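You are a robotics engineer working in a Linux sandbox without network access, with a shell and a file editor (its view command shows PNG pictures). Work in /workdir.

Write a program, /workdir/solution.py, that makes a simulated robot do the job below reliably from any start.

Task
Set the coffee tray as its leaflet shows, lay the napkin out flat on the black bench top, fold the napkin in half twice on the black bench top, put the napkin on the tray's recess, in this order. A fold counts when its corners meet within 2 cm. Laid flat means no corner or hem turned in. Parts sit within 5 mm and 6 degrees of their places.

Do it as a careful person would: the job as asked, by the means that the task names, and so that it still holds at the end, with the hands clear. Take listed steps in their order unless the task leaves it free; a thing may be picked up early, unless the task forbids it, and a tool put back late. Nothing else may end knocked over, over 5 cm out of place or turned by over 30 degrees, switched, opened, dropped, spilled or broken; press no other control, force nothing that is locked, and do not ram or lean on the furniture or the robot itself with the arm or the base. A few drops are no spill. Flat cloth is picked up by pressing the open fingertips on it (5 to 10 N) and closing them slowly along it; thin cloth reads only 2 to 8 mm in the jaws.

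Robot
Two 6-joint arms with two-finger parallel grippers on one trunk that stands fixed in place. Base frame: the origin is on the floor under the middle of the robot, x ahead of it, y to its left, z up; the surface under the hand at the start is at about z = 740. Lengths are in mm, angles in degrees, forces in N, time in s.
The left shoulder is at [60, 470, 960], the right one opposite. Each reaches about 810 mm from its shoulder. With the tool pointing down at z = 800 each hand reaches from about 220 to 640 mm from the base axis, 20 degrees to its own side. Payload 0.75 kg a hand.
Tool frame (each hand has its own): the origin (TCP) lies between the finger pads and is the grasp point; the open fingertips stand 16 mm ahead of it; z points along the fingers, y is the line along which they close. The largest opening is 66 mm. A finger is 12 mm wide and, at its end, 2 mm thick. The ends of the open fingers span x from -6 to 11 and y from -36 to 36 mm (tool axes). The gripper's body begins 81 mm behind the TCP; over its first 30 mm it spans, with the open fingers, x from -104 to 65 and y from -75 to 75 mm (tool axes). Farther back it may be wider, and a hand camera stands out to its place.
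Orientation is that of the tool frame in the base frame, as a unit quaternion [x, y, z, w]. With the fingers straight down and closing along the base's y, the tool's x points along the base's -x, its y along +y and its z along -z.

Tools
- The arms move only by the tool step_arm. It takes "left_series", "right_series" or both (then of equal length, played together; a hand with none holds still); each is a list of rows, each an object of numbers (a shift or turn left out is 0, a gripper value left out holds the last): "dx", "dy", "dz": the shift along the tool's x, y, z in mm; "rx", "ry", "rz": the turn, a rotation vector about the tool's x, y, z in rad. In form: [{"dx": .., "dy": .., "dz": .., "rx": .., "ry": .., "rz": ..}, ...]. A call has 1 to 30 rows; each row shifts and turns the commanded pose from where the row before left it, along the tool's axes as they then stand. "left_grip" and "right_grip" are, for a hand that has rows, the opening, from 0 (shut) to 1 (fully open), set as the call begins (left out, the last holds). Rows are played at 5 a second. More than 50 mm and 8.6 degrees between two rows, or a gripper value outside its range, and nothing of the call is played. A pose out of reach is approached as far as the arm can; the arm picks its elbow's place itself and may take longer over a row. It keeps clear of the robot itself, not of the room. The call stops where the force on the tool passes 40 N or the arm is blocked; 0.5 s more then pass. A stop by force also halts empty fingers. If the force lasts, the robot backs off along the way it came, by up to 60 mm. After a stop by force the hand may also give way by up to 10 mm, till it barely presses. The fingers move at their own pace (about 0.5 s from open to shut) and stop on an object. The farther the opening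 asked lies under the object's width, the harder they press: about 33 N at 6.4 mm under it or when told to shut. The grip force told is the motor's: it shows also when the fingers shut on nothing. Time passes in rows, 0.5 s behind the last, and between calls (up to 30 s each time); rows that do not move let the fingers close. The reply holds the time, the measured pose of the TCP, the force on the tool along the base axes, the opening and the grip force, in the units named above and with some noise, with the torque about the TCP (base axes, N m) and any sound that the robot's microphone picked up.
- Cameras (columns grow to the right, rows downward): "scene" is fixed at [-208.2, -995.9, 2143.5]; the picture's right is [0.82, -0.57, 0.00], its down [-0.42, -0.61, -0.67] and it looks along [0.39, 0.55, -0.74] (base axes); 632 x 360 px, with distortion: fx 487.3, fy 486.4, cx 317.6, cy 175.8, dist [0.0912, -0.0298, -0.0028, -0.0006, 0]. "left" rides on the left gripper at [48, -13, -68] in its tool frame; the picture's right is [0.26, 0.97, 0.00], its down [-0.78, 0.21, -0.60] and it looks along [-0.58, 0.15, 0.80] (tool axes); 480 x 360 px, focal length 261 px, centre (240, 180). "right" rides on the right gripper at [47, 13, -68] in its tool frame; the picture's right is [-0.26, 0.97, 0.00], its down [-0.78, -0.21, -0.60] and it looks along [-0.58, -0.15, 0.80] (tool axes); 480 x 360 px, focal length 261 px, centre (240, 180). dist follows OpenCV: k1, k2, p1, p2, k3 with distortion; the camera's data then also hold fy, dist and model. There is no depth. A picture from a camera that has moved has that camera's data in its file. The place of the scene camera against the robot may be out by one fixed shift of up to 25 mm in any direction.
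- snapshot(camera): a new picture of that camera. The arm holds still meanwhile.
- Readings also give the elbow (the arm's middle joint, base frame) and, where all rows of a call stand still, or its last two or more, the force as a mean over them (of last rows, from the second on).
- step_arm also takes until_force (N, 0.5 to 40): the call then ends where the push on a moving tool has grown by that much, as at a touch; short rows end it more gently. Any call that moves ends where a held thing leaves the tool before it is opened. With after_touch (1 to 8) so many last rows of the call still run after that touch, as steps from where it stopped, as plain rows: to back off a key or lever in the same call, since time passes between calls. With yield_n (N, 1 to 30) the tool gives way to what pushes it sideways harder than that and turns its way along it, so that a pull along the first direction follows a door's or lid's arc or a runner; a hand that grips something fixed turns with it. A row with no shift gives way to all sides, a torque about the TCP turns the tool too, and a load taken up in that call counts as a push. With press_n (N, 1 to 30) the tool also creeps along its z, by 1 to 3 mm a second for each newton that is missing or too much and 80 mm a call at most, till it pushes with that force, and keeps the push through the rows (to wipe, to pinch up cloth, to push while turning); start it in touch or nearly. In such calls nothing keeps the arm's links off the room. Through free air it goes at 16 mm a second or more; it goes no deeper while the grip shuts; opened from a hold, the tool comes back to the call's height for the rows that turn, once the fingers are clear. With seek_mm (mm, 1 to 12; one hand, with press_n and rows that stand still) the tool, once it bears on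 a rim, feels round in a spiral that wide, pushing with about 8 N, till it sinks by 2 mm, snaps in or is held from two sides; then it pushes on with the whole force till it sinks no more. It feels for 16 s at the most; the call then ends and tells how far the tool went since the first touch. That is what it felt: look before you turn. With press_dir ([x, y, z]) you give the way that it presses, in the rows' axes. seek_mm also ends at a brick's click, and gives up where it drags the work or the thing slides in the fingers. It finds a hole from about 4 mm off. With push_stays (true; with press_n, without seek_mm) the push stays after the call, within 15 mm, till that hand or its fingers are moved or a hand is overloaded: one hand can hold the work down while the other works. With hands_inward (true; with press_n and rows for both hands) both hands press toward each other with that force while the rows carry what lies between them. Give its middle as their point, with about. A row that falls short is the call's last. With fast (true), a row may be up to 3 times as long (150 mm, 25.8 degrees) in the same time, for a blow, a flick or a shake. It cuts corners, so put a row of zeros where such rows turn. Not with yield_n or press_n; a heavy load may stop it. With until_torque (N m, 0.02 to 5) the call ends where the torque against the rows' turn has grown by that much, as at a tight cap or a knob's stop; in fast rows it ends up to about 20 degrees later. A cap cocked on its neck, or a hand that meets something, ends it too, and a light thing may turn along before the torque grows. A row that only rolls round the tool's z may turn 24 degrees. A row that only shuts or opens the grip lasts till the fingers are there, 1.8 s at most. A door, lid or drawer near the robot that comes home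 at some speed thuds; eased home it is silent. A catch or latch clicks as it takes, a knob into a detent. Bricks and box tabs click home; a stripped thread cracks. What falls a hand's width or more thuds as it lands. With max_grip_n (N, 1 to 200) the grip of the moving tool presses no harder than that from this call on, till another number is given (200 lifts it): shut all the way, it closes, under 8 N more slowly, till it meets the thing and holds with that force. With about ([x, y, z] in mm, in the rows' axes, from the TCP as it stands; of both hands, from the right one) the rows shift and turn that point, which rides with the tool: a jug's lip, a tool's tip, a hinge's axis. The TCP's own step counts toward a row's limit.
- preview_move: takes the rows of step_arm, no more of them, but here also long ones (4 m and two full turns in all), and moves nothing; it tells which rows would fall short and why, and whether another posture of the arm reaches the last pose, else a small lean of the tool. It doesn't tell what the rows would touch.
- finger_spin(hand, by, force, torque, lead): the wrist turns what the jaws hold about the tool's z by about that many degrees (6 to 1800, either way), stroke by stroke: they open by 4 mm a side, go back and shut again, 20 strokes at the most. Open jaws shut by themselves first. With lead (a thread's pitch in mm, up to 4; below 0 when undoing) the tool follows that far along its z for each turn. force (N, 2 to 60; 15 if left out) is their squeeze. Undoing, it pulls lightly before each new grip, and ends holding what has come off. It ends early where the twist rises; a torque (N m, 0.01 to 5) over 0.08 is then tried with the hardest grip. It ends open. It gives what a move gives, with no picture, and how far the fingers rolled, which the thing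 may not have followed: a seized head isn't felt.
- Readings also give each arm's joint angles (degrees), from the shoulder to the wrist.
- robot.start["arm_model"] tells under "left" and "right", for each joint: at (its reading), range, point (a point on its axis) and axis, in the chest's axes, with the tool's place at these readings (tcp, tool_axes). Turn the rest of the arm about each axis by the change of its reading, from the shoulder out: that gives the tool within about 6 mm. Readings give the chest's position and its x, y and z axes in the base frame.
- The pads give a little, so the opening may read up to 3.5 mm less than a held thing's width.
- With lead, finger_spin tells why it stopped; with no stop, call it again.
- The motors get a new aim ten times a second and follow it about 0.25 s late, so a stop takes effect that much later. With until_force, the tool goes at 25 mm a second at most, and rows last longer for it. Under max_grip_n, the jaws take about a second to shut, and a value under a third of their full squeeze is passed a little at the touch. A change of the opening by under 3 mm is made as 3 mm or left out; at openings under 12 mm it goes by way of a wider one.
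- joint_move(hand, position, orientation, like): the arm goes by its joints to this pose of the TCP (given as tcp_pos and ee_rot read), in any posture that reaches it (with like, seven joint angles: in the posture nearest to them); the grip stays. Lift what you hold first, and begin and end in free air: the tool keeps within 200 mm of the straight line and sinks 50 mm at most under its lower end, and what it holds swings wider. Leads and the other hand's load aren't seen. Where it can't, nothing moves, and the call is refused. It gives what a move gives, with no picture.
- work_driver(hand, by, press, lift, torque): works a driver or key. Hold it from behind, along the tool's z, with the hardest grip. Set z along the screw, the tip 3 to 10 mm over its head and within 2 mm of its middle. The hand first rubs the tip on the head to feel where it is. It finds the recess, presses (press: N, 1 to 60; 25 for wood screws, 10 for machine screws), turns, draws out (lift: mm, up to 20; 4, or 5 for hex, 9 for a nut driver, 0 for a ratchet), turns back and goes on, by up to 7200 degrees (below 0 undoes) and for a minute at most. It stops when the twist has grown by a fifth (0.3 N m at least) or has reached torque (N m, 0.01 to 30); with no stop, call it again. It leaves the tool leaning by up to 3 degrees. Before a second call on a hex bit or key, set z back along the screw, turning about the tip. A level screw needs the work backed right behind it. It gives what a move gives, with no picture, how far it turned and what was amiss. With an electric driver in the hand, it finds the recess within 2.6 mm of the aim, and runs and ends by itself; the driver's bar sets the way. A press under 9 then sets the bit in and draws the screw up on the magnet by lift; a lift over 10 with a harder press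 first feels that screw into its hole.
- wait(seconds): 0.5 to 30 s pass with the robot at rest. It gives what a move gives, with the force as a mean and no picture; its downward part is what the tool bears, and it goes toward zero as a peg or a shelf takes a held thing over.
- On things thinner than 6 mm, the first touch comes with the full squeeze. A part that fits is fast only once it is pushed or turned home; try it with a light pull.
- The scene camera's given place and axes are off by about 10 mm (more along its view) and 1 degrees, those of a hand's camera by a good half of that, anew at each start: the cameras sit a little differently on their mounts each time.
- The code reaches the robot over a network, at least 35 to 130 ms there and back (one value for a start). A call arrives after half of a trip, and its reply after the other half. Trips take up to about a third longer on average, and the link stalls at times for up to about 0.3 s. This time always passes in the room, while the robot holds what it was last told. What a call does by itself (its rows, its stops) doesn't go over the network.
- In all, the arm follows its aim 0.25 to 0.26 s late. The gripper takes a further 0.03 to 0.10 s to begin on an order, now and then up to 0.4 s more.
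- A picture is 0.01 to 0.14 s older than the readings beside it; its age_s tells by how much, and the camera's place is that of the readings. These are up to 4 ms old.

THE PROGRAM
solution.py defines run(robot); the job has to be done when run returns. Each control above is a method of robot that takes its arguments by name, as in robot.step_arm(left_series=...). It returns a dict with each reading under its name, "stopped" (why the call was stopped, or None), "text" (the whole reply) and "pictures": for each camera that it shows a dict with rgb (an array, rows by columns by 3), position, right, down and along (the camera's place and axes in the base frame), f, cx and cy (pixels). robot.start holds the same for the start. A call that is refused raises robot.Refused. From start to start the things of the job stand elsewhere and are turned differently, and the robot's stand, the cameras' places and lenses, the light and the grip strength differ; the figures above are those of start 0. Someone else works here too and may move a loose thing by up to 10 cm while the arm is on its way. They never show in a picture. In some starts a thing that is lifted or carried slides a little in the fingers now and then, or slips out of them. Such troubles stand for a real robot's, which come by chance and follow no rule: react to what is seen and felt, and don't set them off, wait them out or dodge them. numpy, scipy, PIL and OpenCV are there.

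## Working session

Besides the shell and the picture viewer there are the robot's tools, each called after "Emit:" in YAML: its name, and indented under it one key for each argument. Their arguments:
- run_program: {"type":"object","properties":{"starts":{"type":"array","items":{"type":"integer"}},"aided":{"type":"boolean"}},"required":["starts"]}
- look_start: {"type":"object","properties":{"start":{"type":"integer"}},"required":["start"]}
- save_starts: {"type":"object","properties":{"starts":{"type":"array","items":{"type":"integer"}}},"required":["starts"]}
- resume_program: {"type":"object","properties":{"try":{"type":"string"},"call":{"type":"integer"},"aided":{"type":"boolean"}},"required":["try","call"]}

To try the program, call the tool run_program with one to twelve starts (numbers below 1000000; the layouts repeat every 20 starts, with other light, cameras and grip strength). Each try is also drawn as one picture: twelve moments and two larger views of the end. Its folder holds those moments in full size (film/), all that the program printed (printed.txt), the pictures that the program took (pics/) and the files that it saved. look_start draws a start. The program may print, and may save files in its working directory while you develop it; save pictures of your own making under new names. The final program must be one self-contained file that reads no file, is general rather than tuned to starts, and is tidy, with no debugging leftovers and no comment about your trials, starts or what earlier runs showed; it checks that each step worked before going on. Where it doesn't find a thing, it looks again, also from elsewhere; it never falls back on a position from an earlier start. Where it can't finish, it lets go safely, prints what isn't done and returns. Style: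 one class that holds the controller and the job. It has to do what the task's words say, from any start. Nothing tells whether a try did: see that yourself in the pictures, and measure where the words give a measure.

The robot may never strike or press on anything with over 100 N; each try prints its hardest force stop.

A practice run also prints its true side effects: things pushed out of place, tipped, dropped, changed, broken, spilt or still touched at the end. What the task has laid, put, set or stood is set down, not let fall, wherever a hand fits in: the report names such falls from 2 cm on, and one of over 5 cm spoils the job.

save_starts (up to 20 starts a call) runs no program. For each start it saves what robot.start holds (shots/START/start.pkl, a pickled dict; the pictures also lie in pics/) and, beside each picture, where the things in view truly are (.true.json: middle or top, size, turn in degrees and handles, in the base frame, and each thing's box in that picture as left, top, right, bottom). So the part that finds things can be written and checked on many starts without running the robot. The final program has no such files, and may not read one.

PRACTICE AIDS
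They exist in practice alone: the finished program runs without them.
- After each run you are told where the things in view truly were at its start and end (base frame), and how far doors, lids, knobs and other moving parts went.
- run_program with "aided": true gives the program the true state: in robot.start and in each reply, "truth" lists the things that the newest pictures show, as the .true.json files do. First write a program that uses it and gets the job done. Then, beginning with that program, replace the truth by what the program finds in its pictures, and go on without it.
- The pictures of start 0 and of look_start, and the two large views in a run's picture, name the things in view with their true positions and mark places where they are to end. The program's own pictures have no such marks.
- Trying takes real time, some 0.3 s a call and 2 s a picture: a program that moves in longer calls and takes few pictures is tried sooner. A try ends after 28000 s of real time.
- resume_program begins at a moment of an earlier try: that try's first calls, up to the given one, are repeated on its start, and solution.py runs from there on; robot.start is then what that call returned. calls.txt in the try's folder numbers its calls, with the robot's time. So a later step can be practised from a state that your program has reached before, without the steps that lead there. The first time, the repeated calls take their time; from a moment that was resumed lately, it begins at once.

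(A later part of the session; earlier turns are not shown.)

View /tmp/m.png

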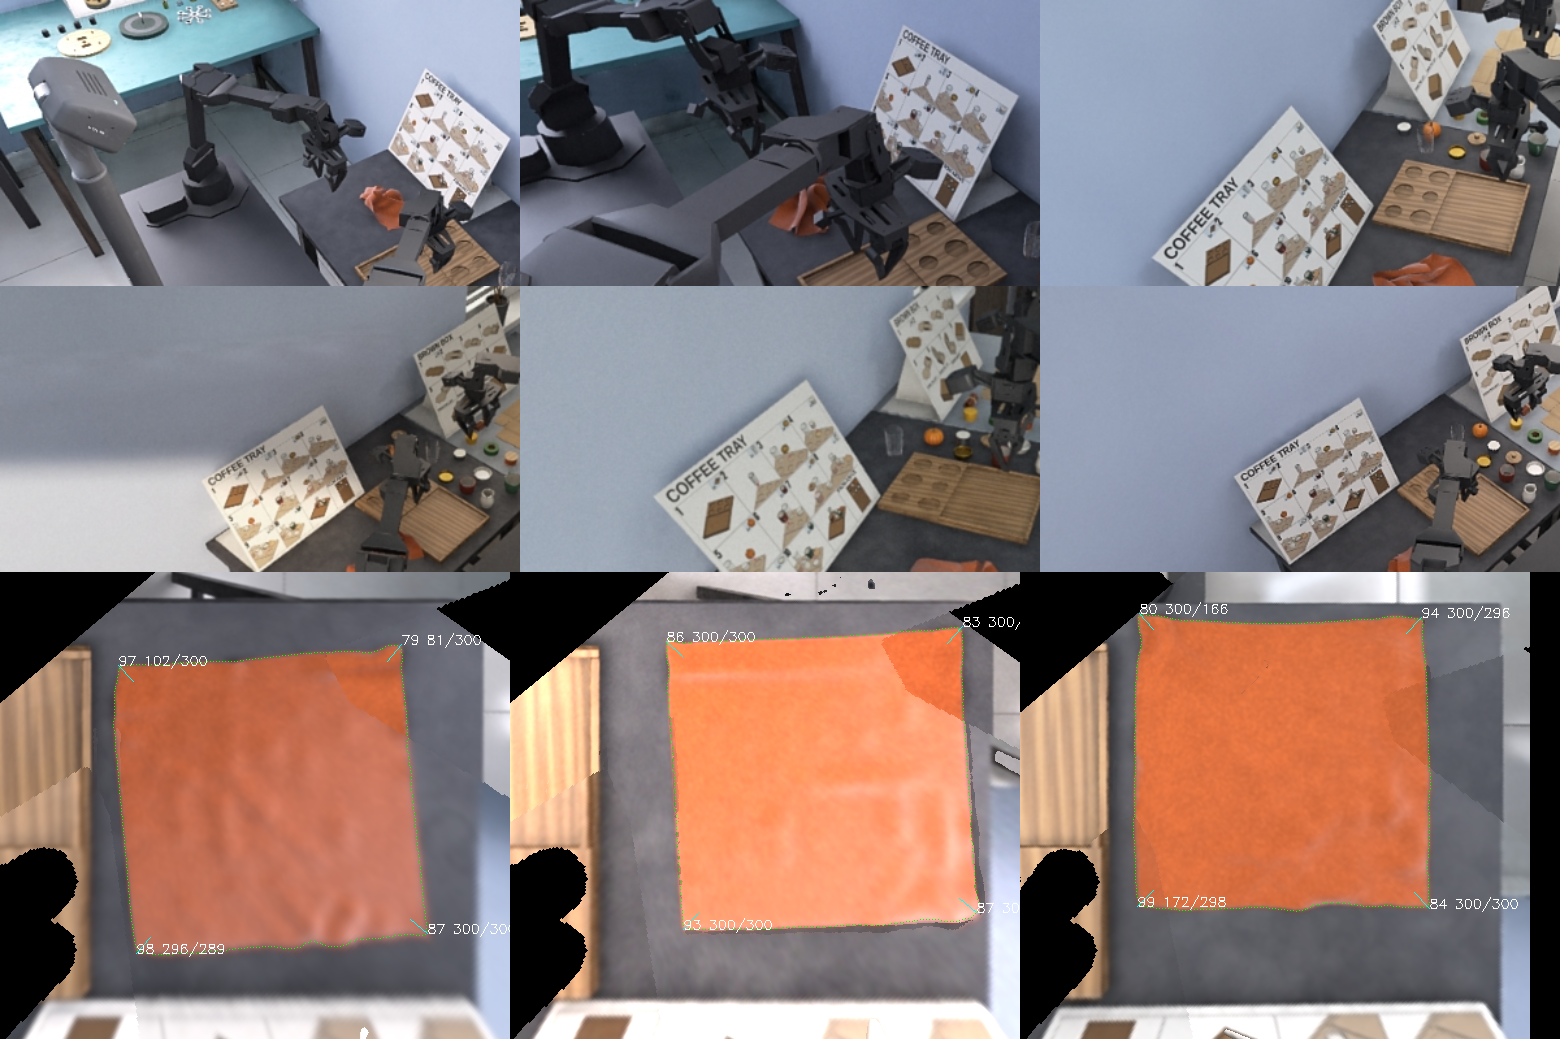

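```bash
cd /workdir; wc -l src/*.py; cat src/00_head.py src/05_helpers.py src/10_arm.py src/20_camera.py
```

```text
    79 src/00_head.py
    90 src/05_helpers.py
   241 src/10_arm.py
   113 src/20_camera.py
   236 src/30_tray.py
    73 src/40_room.py
   189 src/42_parts_see.py
   291 src/45_parts_move.py
   126 src/50_napkin.py
   191 src/60_cloth.py
   285 src/65_spread.py
   224 src/70_fold.py
    46 src/80_dev.py
     4 src/90_run.py
  2188 total
"""Sets the coffee tray, then spreads the napkin, folds it twice and lays it in the tray's recess.

Lengths are in mm and angles in degrees.  Poses are (position, rotation matrix) in the base frame.
The tray doubles as a calibration target: every picture of it refines a model of each arm's errors.
"""
import itertools
from types import SimpleNamespace as Record

import cv2
import numpy as np
from scipy import ndimage
from scipy.spatial.transform import Rotation

UP = np.array([0.0, 0.0, 1.0])
SIDE = {"left": -1, "right": 1}
OTHER = {"left": "right", "right": "left"}

# Arm: link lengths, joint limits kept a little inside the true ones, and the joints' softness.
UPPER_ARM, ELBOW_OFFSET, FOREARM, HAND = 300.0, 60.0, 300.0, 200.0
JOINT_LOW = np.array([-100.0, -60.0, 27.0, -150.0, 12.0, -168.0])
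JOINT_HIGH = np.array([100.0, 70.5, 160.0, 150.0, 120.0, 168.0])
COMPLIANCE = np.array([1.0, 0.19, 0.21, 3.0, 1.2, 3.0])  # degrees per N m
STAND_X = 256.0  # how near a low gripper's body may come to the robot's stand
FREE_FORCE = 2.0  # the upward force that friction makes a hand read on its way down

# Gripper, in the tool frame; a finger's y counts outward from half the opening.
OPENING = 66.0
GRIP = 20.0  # squeeze on the parts, N
TIP = np.array([2.5, 0.0, 16.5])
FINGER_SECTIONS = ((17.0, -2.0, 8.0, 0.0, 2.5), (-36.0, -24.0, 27.0, 4.0, 26.0), (-70.0, -22.0, 22.0, 4.0, 27.0))
BODY_BOXES = (((-23, -76, -99), (21, 76, -75)), ((15, -26, -96), (68, 26, -66)), ((-118, -23, -138), (-20, 23, -95)),
              ((-40, -32, -230), (32, 32, -95)))

# Spread of the arm errors: joint offsets, base shift, base lean, camera shift, camera turn.
ERROR_SPREAD = np.array([0.7, 0.7, 1.0, 2.5, 2.0, 2.0, 5, 5, 3, 0.35, 0.35, 5, 5, 5, 0.8, 0.8, 0.8])
ERRORS = {"left": np.arange(17), "right": np.arange(17, 34)}
TRAY_POSE = np.arange(34, 37)

# Tray, in its own frame: u points from the recess to the seats, v to the left.
BENCH_Z, RECESS_Z, PLATE_Z, RIM_Z = 740.0, 748.0, 755.0, 758.0
TRAY_HALF = np.array([172.0, 115.0])
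PLATE_U, RECESS_U = 26.0, -69.0
SEATS = {"glass": (132.5, 72.8, 21.1), "dish": (132.5, 0.0, 25.6), "pumpkin": (132.5, -72.8, 23.1),
         "pot": (61.7, 72.8, 25.4), "jug": (61.7, 0.0, 19.6), "saucer": (61.7, -72.8, 27.4)}

# The parts in the leaflet's order.
#   rim: height, then the radii of the edges seen there; bulge: half height of a rounded body; skirt: a disc's thickness
#   hue: log(R/G), log(G/B) and log brightness against the bench; patch: the radii between which that colour shows
#   grip: width, fingertips' height and pad depth of the hold; lug: reach and radius of a handle or spout
#   on: the part that carries it; foot: the height of its foot when set; yaw and period: its turn when set
PARTS = {name: Record(**{"bulge": 0.0, "skirt": 0.0, "lug": None, "on": None, "foot": RECESS_Z, "yaw": None, "period": 360.0, **spec})
         for name, spec in dict(
    glass=dict(radius=23.0, height=72.0, rim=(72.0, 21.3, 23.1), hue=(0.0, 0.0, 0.1), patch=(0, 20), grip=(45, 51, 9)),
    dish=dict(radius=24.5, height=12.0, rim=(11.5, 22.0, 24.8), hue=(0.23, 0.8, 0.4), patch=(0, 22), grip=(49, 5.5, 3)),
    candle=dict(radius=19.0, height=22.0, rim=(22.0, 19.1), hue=(0.02, 0.08, 1.1), patch=(0, 18), grip=(38, 11, 5),
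                on="dish", foot=752.0),
    pumpkin=dict(radius=25.5, height=46.0, rim=(19.0, 25.0), hue=(0.55, 0.85, 0.45), patch=(6, 22), grip=(49, 13, 6),
                 bulge=21.0, yaw=0.0, period=36.0),
    pot=dict(radius=25.0, height=38.0, rim=(38.0, 22.0, 24.8), hue=(0.42, 0.1, 0.2), patch=(22.5, 25), grip=(49, 19, 9)),
    lid=dict(radius=26.0, height=26.0, rim=(12.0, 26.0), hue=(0.15, 0.24, 0.65), patch=(0, 24), grip=(17, 16, 4),
             skirt=4.0, on="pot", foot=779.0),
    jug=dict(radius=20.5, height=52.0, rim=(52.0, 15.0, 18.3), hue=(0.02, 0.08, 1.0), patch=(15, 18), grip=(36.5, 36, 12),
             lug=(18.0, 6.0), yaw=90.0),
    saucer=dict(radius=29.0, height=16.0, rim=(16.0, 29.1), hue=(0.02, 0.08, 1.0), patch=(0, 28), grip=(57, 9, 4)),
    cup=dict(radius=26.5, height=50.0, rim=(50.0, 23.8, 26.7), hue=(-0.22, 0.14, 0.2), patch=(24, 26.5), grip=(53, 31, 9),
             lug=(35.0, 9.0), yaw=-90.0, on="saucer", foot=753.0),
).items()}

HEADINGS, TILTS = np.arange(-180.0, 180.0, 6.0), np.arange(-42.0, 52.0, 3.0)  # the holds that are tried

# The bench in the frame of the tray as first seen: where parts may stand and where the napkin has room (each as near
# right and far left corner), the wall, the two leaning leaflets (foot, end, side) and the next table's things.
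PARTS_AREA = np.array([[-215.0, -312.0], [350.0, 115.0]])
BENCH_FREE = np.array([[-205.0, 117.0], [222.0, 500.0]])
WALL_U = 378.0
LEAFLETS = ((218.0, 90.0, 1), (170.0, -308.0, -1))
CLUTTER_V, CLUTTER_Z = -335.0, 772.0

NAPKIN = 296.0  # side

def turn(axis, degrees):
    """Rotation matrix about the x, y or z axis."""
    c, s = np.cos(np.radians(degrees)), np.sin(np.radians(degrees))
    if axis == "x":
        return np.array([[1, 0, 0], [0, c, -s], [0, s, c]])
    if axis == "y":
        return np.array([[c, 0, s], [0, 1, 0], [-s, 0, c]])
    return np.array([[c, -s, 0], [s, c, 0], [0, 0, 1]])


def spin(vector):
    """Rotation matrix of a rotation vector in degrees."""
    return cv2.Rodrigues(np.radians(np.asarray(vector, float)))[0]


def spin_vector(matrix):
    return np.degrees(Rotation.from_matrix(matrix).as_rotvec())


def tool_axes(heading, tilt=0.0):
    """Tool orientation whose camera looks toward `heading`; a positive tilt leans the fingers that way."""
    return turn("z", heading) @ turn("y", 180.0 - tilt)


def wrap(degrees, period=360.0):
    return (degrees + period / 2) % period - period / 2


def bearing(vector):
    return np.degrees(np.arctan2(vector[1], vector[0]))


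def direction(degrees):
    """Level unit vector (or vectors) at the given bearing."""
    a = np.radians(degrees)
    return np.stack([np.cos(a), np.sin(a), np.zeros_like(a)], -1)


def length(vectors):
    return np.linalg.norm(vectors, axis=-1)


def unit(vectors):
    return vectors / np.maximum(length(vectors), 1e-9)[..., None]


def at_height(point, z):
    return np.array([point[0], point[1], z], float)


def at_height_all(points, z):
    return points * [1, 1, 0] + z * UP


def box_corners(low, high):
    return np.array(np.meshgrid(*zip(low, high), indexing="ij"), float).reshape(3, -1).T


def sample(image, pixels, outside=0.0):
    """Bilinear samples of an image at an array of (column, row) positions."""
    flat = np.clip(pixels, -1e4, 1e4).reshape(-1, pixels.shape[-2], 2).astype(np.float32)
    values = cv2.remap(image, flat, None, cv2.INTER_LINEAR, borderValue=(outside,) * 4)
    return values.reshape(pixels.shape[:-1] + image.shape[2:])


class CoffeeTrayJob:
    """Controller of the two arms, and the job that it does."""

    class Trouble(Exception):
        """A step that cannot be finished."""

    def __init__(self, robot):
        self.robot = robot
        self.reading, self.gap, self.command, self.mount = {}, {}, {}, {}
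        self.note(robot.start)
        for hand in SIDE:
            position, axes = self.command[hand] = self.reading[hand]
            eye, eye_axes = self.given_pose(robot.start["pictures"][hand])
            self.mount[hand] = axes.T @ (eye - position), axes.T @ eye_axes
        self.estimate = np.zeros(37)
        self.sightings = []
        self.trace = [] #DEV
        self.covariance = np.eye(34) #DEV
        self.parts, self.heading, self.twist, self.skins = {}, {}, {}, {}
        self.done = []
        self.friction = {hand: np.zeros((2, 6)) for hand in SIDE}
        self.adrift = set()
        self.caught = False

    # ---------------------------------------------------------------- kinematics

    @staticmethod
    def shoulder(hand):
        return np.array([60.0, -470.0 * SIDE[hand], 960.0])

    def forward(self, hand, q):
        """Tool pose of the ideal arm."""
        side = SIDE[hand]
        axes = turn("z", side * q[0]) @ turn("y", q[1])
        position = self.shoulder(hand) + axes @ [ELBOW_OFFSET, 0.0, UPPER_ARM]
        axes = axes @ turn("y", q[2])
        position = position + FOREARM * axes[:, 2]
        axes = axes @ turn("z", side * q[3]) @ turn("y", q[4]) @ turn("z", side * q[5])
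        return position + HAND * axes[:, 2], axes

    def inverse(self, hand, position, axes):
        """Joint angles of the ideal arm, elbow up; a pose out of reach gives the stretched arm."""
        side, upper = SIDE[hand], np.hypot(ELBOW_OFFSET, UPPER_ARM)
        wrist = position - HAND * axes[:, 2] - self.shoulder(hand)
        bend = np.arccos(np.clip((wrist @ wrist - upper ** 2 - FOREARM ** 2) / (2 * upper * FOREARM), -1, 1))
        crook = np.arctan2(ELBOW_OFFSET, UPPER_ARM)
        lean = np.arctan2(np.hypot(*wrist[:2]), wrist[2])
        lean -= np.arctan2(FOREARM * np.sin(bend), upper + FOREARM * np.cos(bend))
        swing = np.arctan2(wrist[1], wrist[0])
        m = (turn("z", np.degrees(swing)) @ turn("y", np.degrees(lean + bend))).T @ axes
        return np.degrees([side * swing, lean - crook, bend + crook, side * np.arctan2(m[1, 2], m[0, 2]),
                           np.arccos(np.clip(m[2, 2], -1, 1)), side * np.arctan2(m[2, 1], -m[2, 0])])

    def true_pose(self, hand, q, errors=None):
        """Where the tool really is when the joints read q."""
        errors = self.estimate[ERRORS[hand]] if errors is None else errors
        position, axes = self.forward(hand, q + errors[:6])
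        lean, base = spin([errors[9], errors[10], 0.0]), self.shoulder(hand)
        return base + errors[6:9] + lean @ (position - base), lean @ axes

    def joints_for(self, hand, position, axes):
        """The joint readings at which the tool really has this pose."""
        errors = self.estimate[ERRORS[hand]]
        lean, base = spin([errors[9], errors[10], 0.0]), self.shoulder(hand)
        return self.inverse(hand, base + lean.T @ (position - base - errors[6:9]), lean.T @ axes) - errors[:6]

    def reaches(self, hand, position, axes, margin=0.0):
        """Whether the joints allow this pose, with the gripper clear of the robot's stand."""
        q = self.joints_for(hand, position, axes)
        x, _, z = self.forward(hand, q)[0] - 100 * axes[:, 2]
        clear = z > 1000 or x > STAND_X - 0.45 * max(z - 857, 0)
        return bool(clear and np.all(q > JOINT_LOW + margin) and np.all(q < JOINT_HIGH - margin))

    def joints(self, hand):
        return self.inverse(hand, *self.reading[hand])

    def pose(self, hand):
        return self.true_pose(hand, self.joints(hand))

    def camera_on_tool(self, hand, errors=None):
        errors = self.estimate[ERRORS[hand]] if errors is None else errors
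        return self.mount[hand][0] + errors[11:14], spin(errors[14:17]) @ self.mount[hand][1]

    # ---------------------------------------------------------------- motion

    def note(self, reply):
        for hand in SIDE:
            axes = Rotation.from_quat(reply[hand + "_ee_rot"]).as_matrix()
            self.reading[hand] = np.array(reply[hand + "_tcp_pos"], float), axes
            self.gap[hand] = reply[hand + "_finger_gap"]
        self.reply = reply

    def dead_band(self, hand, q):
        """Middle and half width of the range in which a joint's command may lie off its angle at rest."""
        upper, fore, tool = np.sin(np.radians([q[1] + 11.3, q[1] + q[2], q[1] + q[2] + q[4]]))
        weight = 6.2 * upper + 3.6 * fore + 0.65 * tool + 0.12  # rough torque at the shoulder, N m
        low, high = self.friction[hand]
        half = np.array([0.1, 0.45 + 0.05 * weight, 0.3, 0.15, 0.2, 0.2])
        return (np.array([0.0, -0.1 - 0.15 * weight, -0.25, 0.0, 0.0, 0.0]) + (high + low) / 2,
                np.maximum(half + (high - low) / 2, 0.4 * half))

    def play(self, aims, gap=None, step=48.0, **options):
        """Sends each hand in `aims` through its commanded joint angles; tells whether no stop came."""
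        rows, poses = {hand: [] for hand in aims}, {hand: [self.command[hand]] for hand in aims}
        for postures in zip(*aims.values()):
            moves = []
            for hand, q in zip(aims, postures):
                (position, axes), (goal, goal_axes) = poses[hand][-1], self.forward(hand, q)
                moves.append((goal - position, spin_vector(axes.T @ goal_axes)))
            count = int(max(max(1, np.ceil(length(a) / step), np.ceil(length(b) / 8.4)) for a, b in moves))
            for hand, (shift, rotation) in zip(aims, moves):
                for _ in range(count):
                    position, axes = poses[hand][-1]
                    values = np.r_[axes.T @ shift, np.radians(rotation)] / count
                    rows[hand].append(dict(zip(("dx", "dy", "dz", "rx", "ry", "rz"), values.tolist())))
                    poses[hand].append((position + shift / count, axes @ spin(rotation / count)))
        if gap is not None:
            options.update({hand + "_grip": float(np.clip(gap / OPENING, 0, 1)) for hand in aims})
        for first in range(0, max(map(len, rows.values())), 30):
            series = {hand + "_series": rows[hand][first:first + 30] for hand in aims}
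            self.note(self.robot.step_arm(**series, **options))
            if self.reply["stopped"] or any("out of reach" in key for key in self.reply):
                self.command.update({hand: self.reading[hand] for hand in aims})
                self.adrift.update(aims)
                self.log("STOPPED", self.reply["stopped"], [v for k, v in self.reply.items() if "out of reach" in k]) #DEV
                return False
            self.command.update({hand: poses[hand][:first + 31][-1] for hand in aims})
        return True

    def give(self, hand, q, force):
        """Angles by which the soft joints must be led for the fingertips to exert this force."""
        poses = [self.forward(hand, q + 0.01 * e) for e in np.vstack([np.zeros(6), np.eye(6)])]
        tips = np.array([position + axes @ TIP for position, axes in poses])
        return COMPLIANCE * ((tips[1:] - tips[0]) @ force) / np.radians(0.01) / 1000

    def follow(self, paths, rest=0, **options):
        """Moves each hand through the joint angles of its path, leading each joint by its friction.

        `rest` more rows let the arm come to a stand, and the friction is learnt from where it does.
        """
        aims, ways = {hand: [] for hand in paths}, {}
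        for hand, path in paths.items():
            if hand in self.adrift and self.tip(hand)[2] > RIM_Z + 60:
                self.take_posture(hand, self.joints(hand))
            first = before = self.joints(hand)
            middle, half = self.dead_band(hand, before)
            drag = np.clip((self.inverse(hand, *self.command[hand]) - before - middle) / half, -1, 1)
            for q in path + path[-1:] * rest:
                middle, half = self.dead_band(hand, q)
                drag = np.clip(drag + (q - before) / 0.12, -1, 1)
                aims[hand].append(q + middle + half * drag)
                before = q
            ways[hand] = np.where((before - first) * drag > 1.0, np.trunc(drag), 0)
        if not self.play(aims, **options):
            return False
        for hand, way in ways.items():
            if rest and hand not in self.adrift and self.tip(hand)[2] > BENCH_Z + 10:
                short = np.clip(paths[hand][-1] - self.joints(hand), -0.6, 0.6)
                self.friction[hand] += 0.3 * short * np.array([way < 0, way > 0])
        return True

    def bear_down(self, hand, force, floor, tries=5):
        """Leads the fingertips down until they press with this force; `floor` is where they should touch."""
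        felt = self.reply[hand + "_ft_force"][2] - FREE_FORCE
        for _ in range(tries):
            q, (position, axes) = self.joints(hand), self.pose(hand)
            air = np.clip(self.tip(hand)[2] - floor, 0, 8) if felt < 2.5 else 0.0
            lead = self.joints_for(hand, position - air * UP, axes) - q + self.give(hand, q, (felt - force) * UP)
            aim = self.inverse(hand, *self.command[hand]) + lead
            if not self.play({hand: [aim, aim, aim]}):
                return False
            felt = self.reply.get(hand + "_mean force", self.reply[hand + "_ft_force"])[2] - FREE_FORCE
            if felt > force - 1.5:
                return True
        return False

    def straight(self, hand, start, goal, step):
        """Joint angles along the straight line between two tool poses."""
        rotation = spin_vector(start[1].T @ goal[1])
        count = int(max(1, np.ceil(length(goal[0] - start[0]) / step), np.ceil(length(rotation) / 7.0)))
        return [self.joints_for(hand, start[0] + (goal[0] - start[0]) * t, start[1] @ spin(rotation * t))
                for t in np.arange(1, count + 1) / count]

    def sweep(self, hand, start, goal, step=38.0):
        """Joint angles evenly spaced between two postures."""
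        ways = [self.forward(hand, start + (goal - start) * t) for t in np.linspace(0, 1, 5)]
        travel = sum(length(b[0] - a[0]) for a, b in zip(ways, ways[1:]))
        turning = sum(length(spin_vector(a[1].T @ b[1])) for a, b in zip(ways, ways[1:]))
        count = int(max(1, np.ceil(travel / step), np.ceil(turning / 7.2)))
        return [start + (goal - start) * t for t in np.arange(1, count + 1) / count]

    def line_to(self, hand, position, axes=None, step=25.0, **options):
        start = self.pose(hand)
        goal = np.asarray(position, float), start[1] if axes is None else axes
        return self.follow({hand: self.straight(hand, start, goal, step)}, **options)

    def swing_to(self, hand, position, axes, **options):
        """Takes an empty hand to a pose by its joints, arching over what stands in the way."""
        start, goal = self.joints(hand), self.joints_for(hand, np.asarray(position, float), axes)
        path = self.sweep(hand, start, goal)
        share = np.arange(1, len(path) + 1) / len(path)

        def room(q):
            pose = self.true_pose(hand, q)
            return min(self.clearance(*pose, OPENING), self.room_beside(hand, *pose))

        least = min(25.0, room(start) - 2, room(goal) - 2)
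        arches = [list(path - np.outer(np.sqrt(4 * share * (1 - share)), [0, arch, 0, 0, 0, 0])) for arch in range(0, 31, 5)]
        clear = next((arch for arch in arches if all(room(q) > least for q in arch)), None)
        if not clear: self.log("NO ARCH", hand, [round(min(map(room, arch))) for arch in arches], round(least)) #DEV
        return self.follow({hand: clear or max(arches, key=lambda arch: min(map(room, arch)))}, **options)

    def set_gap(self, hand, gap, **options):
        return self.play({hand: [self.inverse(hand, *self.command[hand])]}, gap=gap, **options)

    def take_posture(self, hand, q):
        """Commands joint angles outright, which also makes the commanded pose known after a stop."""
        position, axes = self.forward(hand, q + self.dead_band(hand, q)[0])
        try:
            self.note(self.robot.joint_move(hand=hand, position=position.tolist(), like=np.insert(q, 2, 0).tolist(),
                                            orientation=Rotation.from_matrix(axes).as_quat().tolist()))
            self.command[hand] = self.reading[hand] if self.reply["stopped"] else (position, axes)
            self.adrift.discard(hand)
            return not self.reply["stopped"]
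        except self.robot.Refused as refusal:
            self.log("REFUSED", refusal) #DEV
            return False

    def settle(self, hand, position, axes, point=np.zeros(3), within=(0.8, 1.5, 1.0), tries=6):
        """Works a point of the tool onto its place against the joints' friction.

        `within` holds the level distance, the height and the angle that may remain.
        """
        scale, boldness, step = np.repeat(within, (2, 1, 3)), np.full(6, 0.7), np.zeros(6)

        def miss(q):
            now, now_axes = self.true_pose(hand, q)
            return np.r_[now + now_axes @ point - position - axes @ point, spin_vector(now_axes @ axes.T)] / scale

        for attempt in range(tries + 1):
            q = self.joints(hand)
            left = miss(q)
            self.trace.append(left * scale) #DEV
            if max(length(left[:2]), abs(left[2]), length(left[3:])) < 1:
                return True
            slopes = np.array([miss(q + 0.01 * e) - left for e in np.eye(6)]).T / 0.01
            before, step = step, -np.linalg.solve(slopes.T @ slopes + np.diag([1, 8, 3, 1, 1, 1]), slopes.T @ left)
            boldness[step * before < -0.01] *= 0.6
            aim = self.inverse(hand, *self.command[hand])
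            middle, half = self.dead_band(hand, q)
            slack = np.maximum(half - np.sign(step) * (aim - q - middle), 0) * (np.abs(step) > 0.25 * half)
            if attempt == tries or not self.play({hand: [aim + step + boldness * np.sign(step) * slack] * 4}):
                return False

    def park(self, hand):
        position = np.array([270.0, -440.0 * SIDE[hand], 1020.0])
        for _ in range(3):
            if length(self.pose(hand)[0] - position) < 40 or self.swing_to(hand, position, tool_axes(0)):
                return
            self.line_to(hand, self.pose(hand)[0] + [0, -70 * SIDE[hand], 20])

    def use(self, hand):
        """Gives one hand the whole bench."""
        self.park(OTHER[hand])

    # ---------------------------------------------------------------- pictures

    @staticmethod
    def given_pose(picture):
        axes = np.stack([picture["right"], picture["down"], picture["along"]], 1)
        return np.array(picture["position"], float), Rotation.from_matrix(axes).as_matrix()

    def make_view(self, camera, picture):
        eye, axes = self.given_pose(picture)
        rgb = cv2.GaussianBlur(np.asarray(picture["rgb"], np.float32), (0, 0), 0.7)
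        view = Record(camera=camera, rgb=rgb, eye=eye, axes=axes, dist=picture.get("dist"),
                      focal=np.array([picture["f"], picture.get("fy", picture["f"])]),
                      centre=np.array([picture["cx"], picture["cy"]]) - 0.5,
                      free=np.ones(rgb.shape[:2], np.float32))
        if camera in SIDE:
            tool = axes @ self.mount[camera][1].T
            view.q, view.gap = self.inverse(camera, eye - tool @ self.mount[camera][0], tool), self.gap[camera]
            self.place_view(view)
        return view

    def snap(self, camera):
        return self.make_view(camera, self.robot.snapshot(camera=camera)["pictures"][camera])

    def camera_pose(self, hand, q, errors):
        position, axes = self.true_pose(hand, q, errors)
        eye, eye_axes = self.camera_on_tool(hand, errors)
        return position + axes @ eye, axes @ eye_axes

    def place_view(self, view):
        """Brings a hand camera's pose, and the mask of what its fingers leave free, up to the calibration."""
        view.tool = self.true_pose(view.camera, view.q)
        view.eye, view.axes = self.camera_pose(view.camera, view.q, self.estimate[ERRORS[view.camera]])
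        view.free = np.ones(view.rgb.shape[:2], np.float32)
        for piece in self.finger_pieces(view.gap):
            self.blank(view, view.free, view.tool[0] + piece @ view.tool[1].T)

    @staticmethod
    def project(view, points, pose=None):
        """Pixels of points; those behind the camera land far outside the picture."""
        eye, axes = pose or (view.eye, view.axes)
        local = (points - eye) @ axes
        xy = local[..., :2] / np.maximum(local[..., 2:], 1e-3)
        if view.dist is not None:
            k1, k2, p1, p2, k3 = view.dist
            x, y = xy[..., 0], xy[..., 1]
            r2 = np.minimum(x * x + y * y, 1.0)
            radial = 1 + r2 * (k1 + r2 * (k2 + r2 * k3))
            xy = np.stack([x * radial + 2 * p1 * x * y + p2 * (r2 + 2 * x * x),
                           y * radial + 2 * p2 * x * y + p1 * (r2 + 2 * y * y)], -1)
        return xy * view.focal + view.centre

    def blank(self, view, mask, points, grow=3):
        """Clears the convex outline of these points in a mask."""
        points = points[(points - view.eye) @ view.axes[:, 2] > 4]
        if len(points) > 2:
            hull = cv2.convexHull(np.clip(self.project(view, points), -5000, 5000).round().astype(np.int32))
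            cv2.fillConvexPoly(mask, hull, 0)
            if grow:
                cv2.polylines(mask, [hull], True, 0, 2 * grow)

    def from_above(self, view, image, grid, outside=0.0):
        """An image resampled at a grid of points in the room."""
        return sample(image, self.project(view, grid), outside)

    @staticmethod
    def level_grid(low, high, z, pitch):
        """Points of a level rectangle; the first index runs along x, the second along y."""
        x, y = np.meshgrid(np.arange(low[0], high[0], pitch), np.arange(low[1], high[1], pitch), indexing="ij")
        return np.stack([x, y, np.full(x.shape, z)], -1)

    def across(self, view, points, tangents, outward, pose):
        """Pixels of points on an edge, and the edge's outward normals in the picture."""
        pixels = self.project(view, points, pose)
        along = unit(self.project(view, points + 0.1 * tangents, pose) - pixels)
        normals = along[:, ::-1] * [-1, 1]
        side = np.sum((self.project(view, points + 0.1 * outward, pose) - pixels) * normals, 1)
        return pixels, normals * np.where(side < 0, -1, 1)[:, None]

    @staticmethod
    def profiles(image, free, pixels, normals, reach):
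        """Slopes of an image per pixel along lines across an edge, the offsets, and where they are seen."""
        offsets = np.arange(-np.ceil(reach) - 1, np.ceil(reach) + 1.1, 0.5)
        lines = pixels[:, None] + offsets[:, None] * normals[:, None]
        return np.gradient(sample(image, lines), 0.5, axis=1), offsets, sample(free, lines) > 0.99

    @staticmethod
    def peaks(response, offsets, seen, least):
        """Offset of the strongest response on each line, and whether it is a clear one."""
        response = np.where(ndimage.minimum_filter1d(seen, 3, axis=1, mode="constant"), response, -np.inf)
        best = np.clip(response.argmax(1), 1, len(offsets) - 2)
        a, b, c = (np.maximum(response[np.arange(len(best)), best + k], -1e3) for k in (-1, 0, 1))
        found = (b > least) & (a > -1e3) & (c > -1e3) & seen[:, len(offsets) // 2]
        return offsets[best] + 0.5 * np.clip(0.5 * (a - c) / np.minimum(a - 2 * b + c, -1e-6), -0.5, 0.5), found

    def aim(self, hand, target, distance, axes):
        """Tool position at which the hand's camera looks at a target from this distance."""
        eye, eye_axes = self.camera_on_tool(hand)
        return target - axes @ (eye + distance * eye_axes[:, 2])

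    def look_down(self, hand, target, distance, heading=None, least_tilt=-24):
        """Takes a picture of a place from as steeply above it as the arm allows, with a heading near the given one."""
        outward = bearing(target - self.shoulder(hand))
        aside = 0.0 if heading is None else wrap(heading - outward)
        for share, tilt in itertools.product((1.0, 0.7, 0.4, 0.0), range(least_tilt, 45, 4)):
            axes = tool_axes(outward + share * aside, tilt)
            position = self.aim(hand, target, distance, axes)
            position[2] = max(position[2], BENCH_Z + 125)
            if self.reaches(hand, position, axes, 5) and min(self.clearance(position, axes, OPENING),
                                                             self.room_beside(hand, position, axes)) > 25:
                self.swing_to(hand, position, axes, gap=OPENING, rest=3)
                self.heading[hand] = outward + share * aside
                return self.snap(hand)
        return self.look_down(hand, target + 0.1 * at_height([400.0, 0.0] - target[:2], 0), distance + 15, heading, least_tilt)
```

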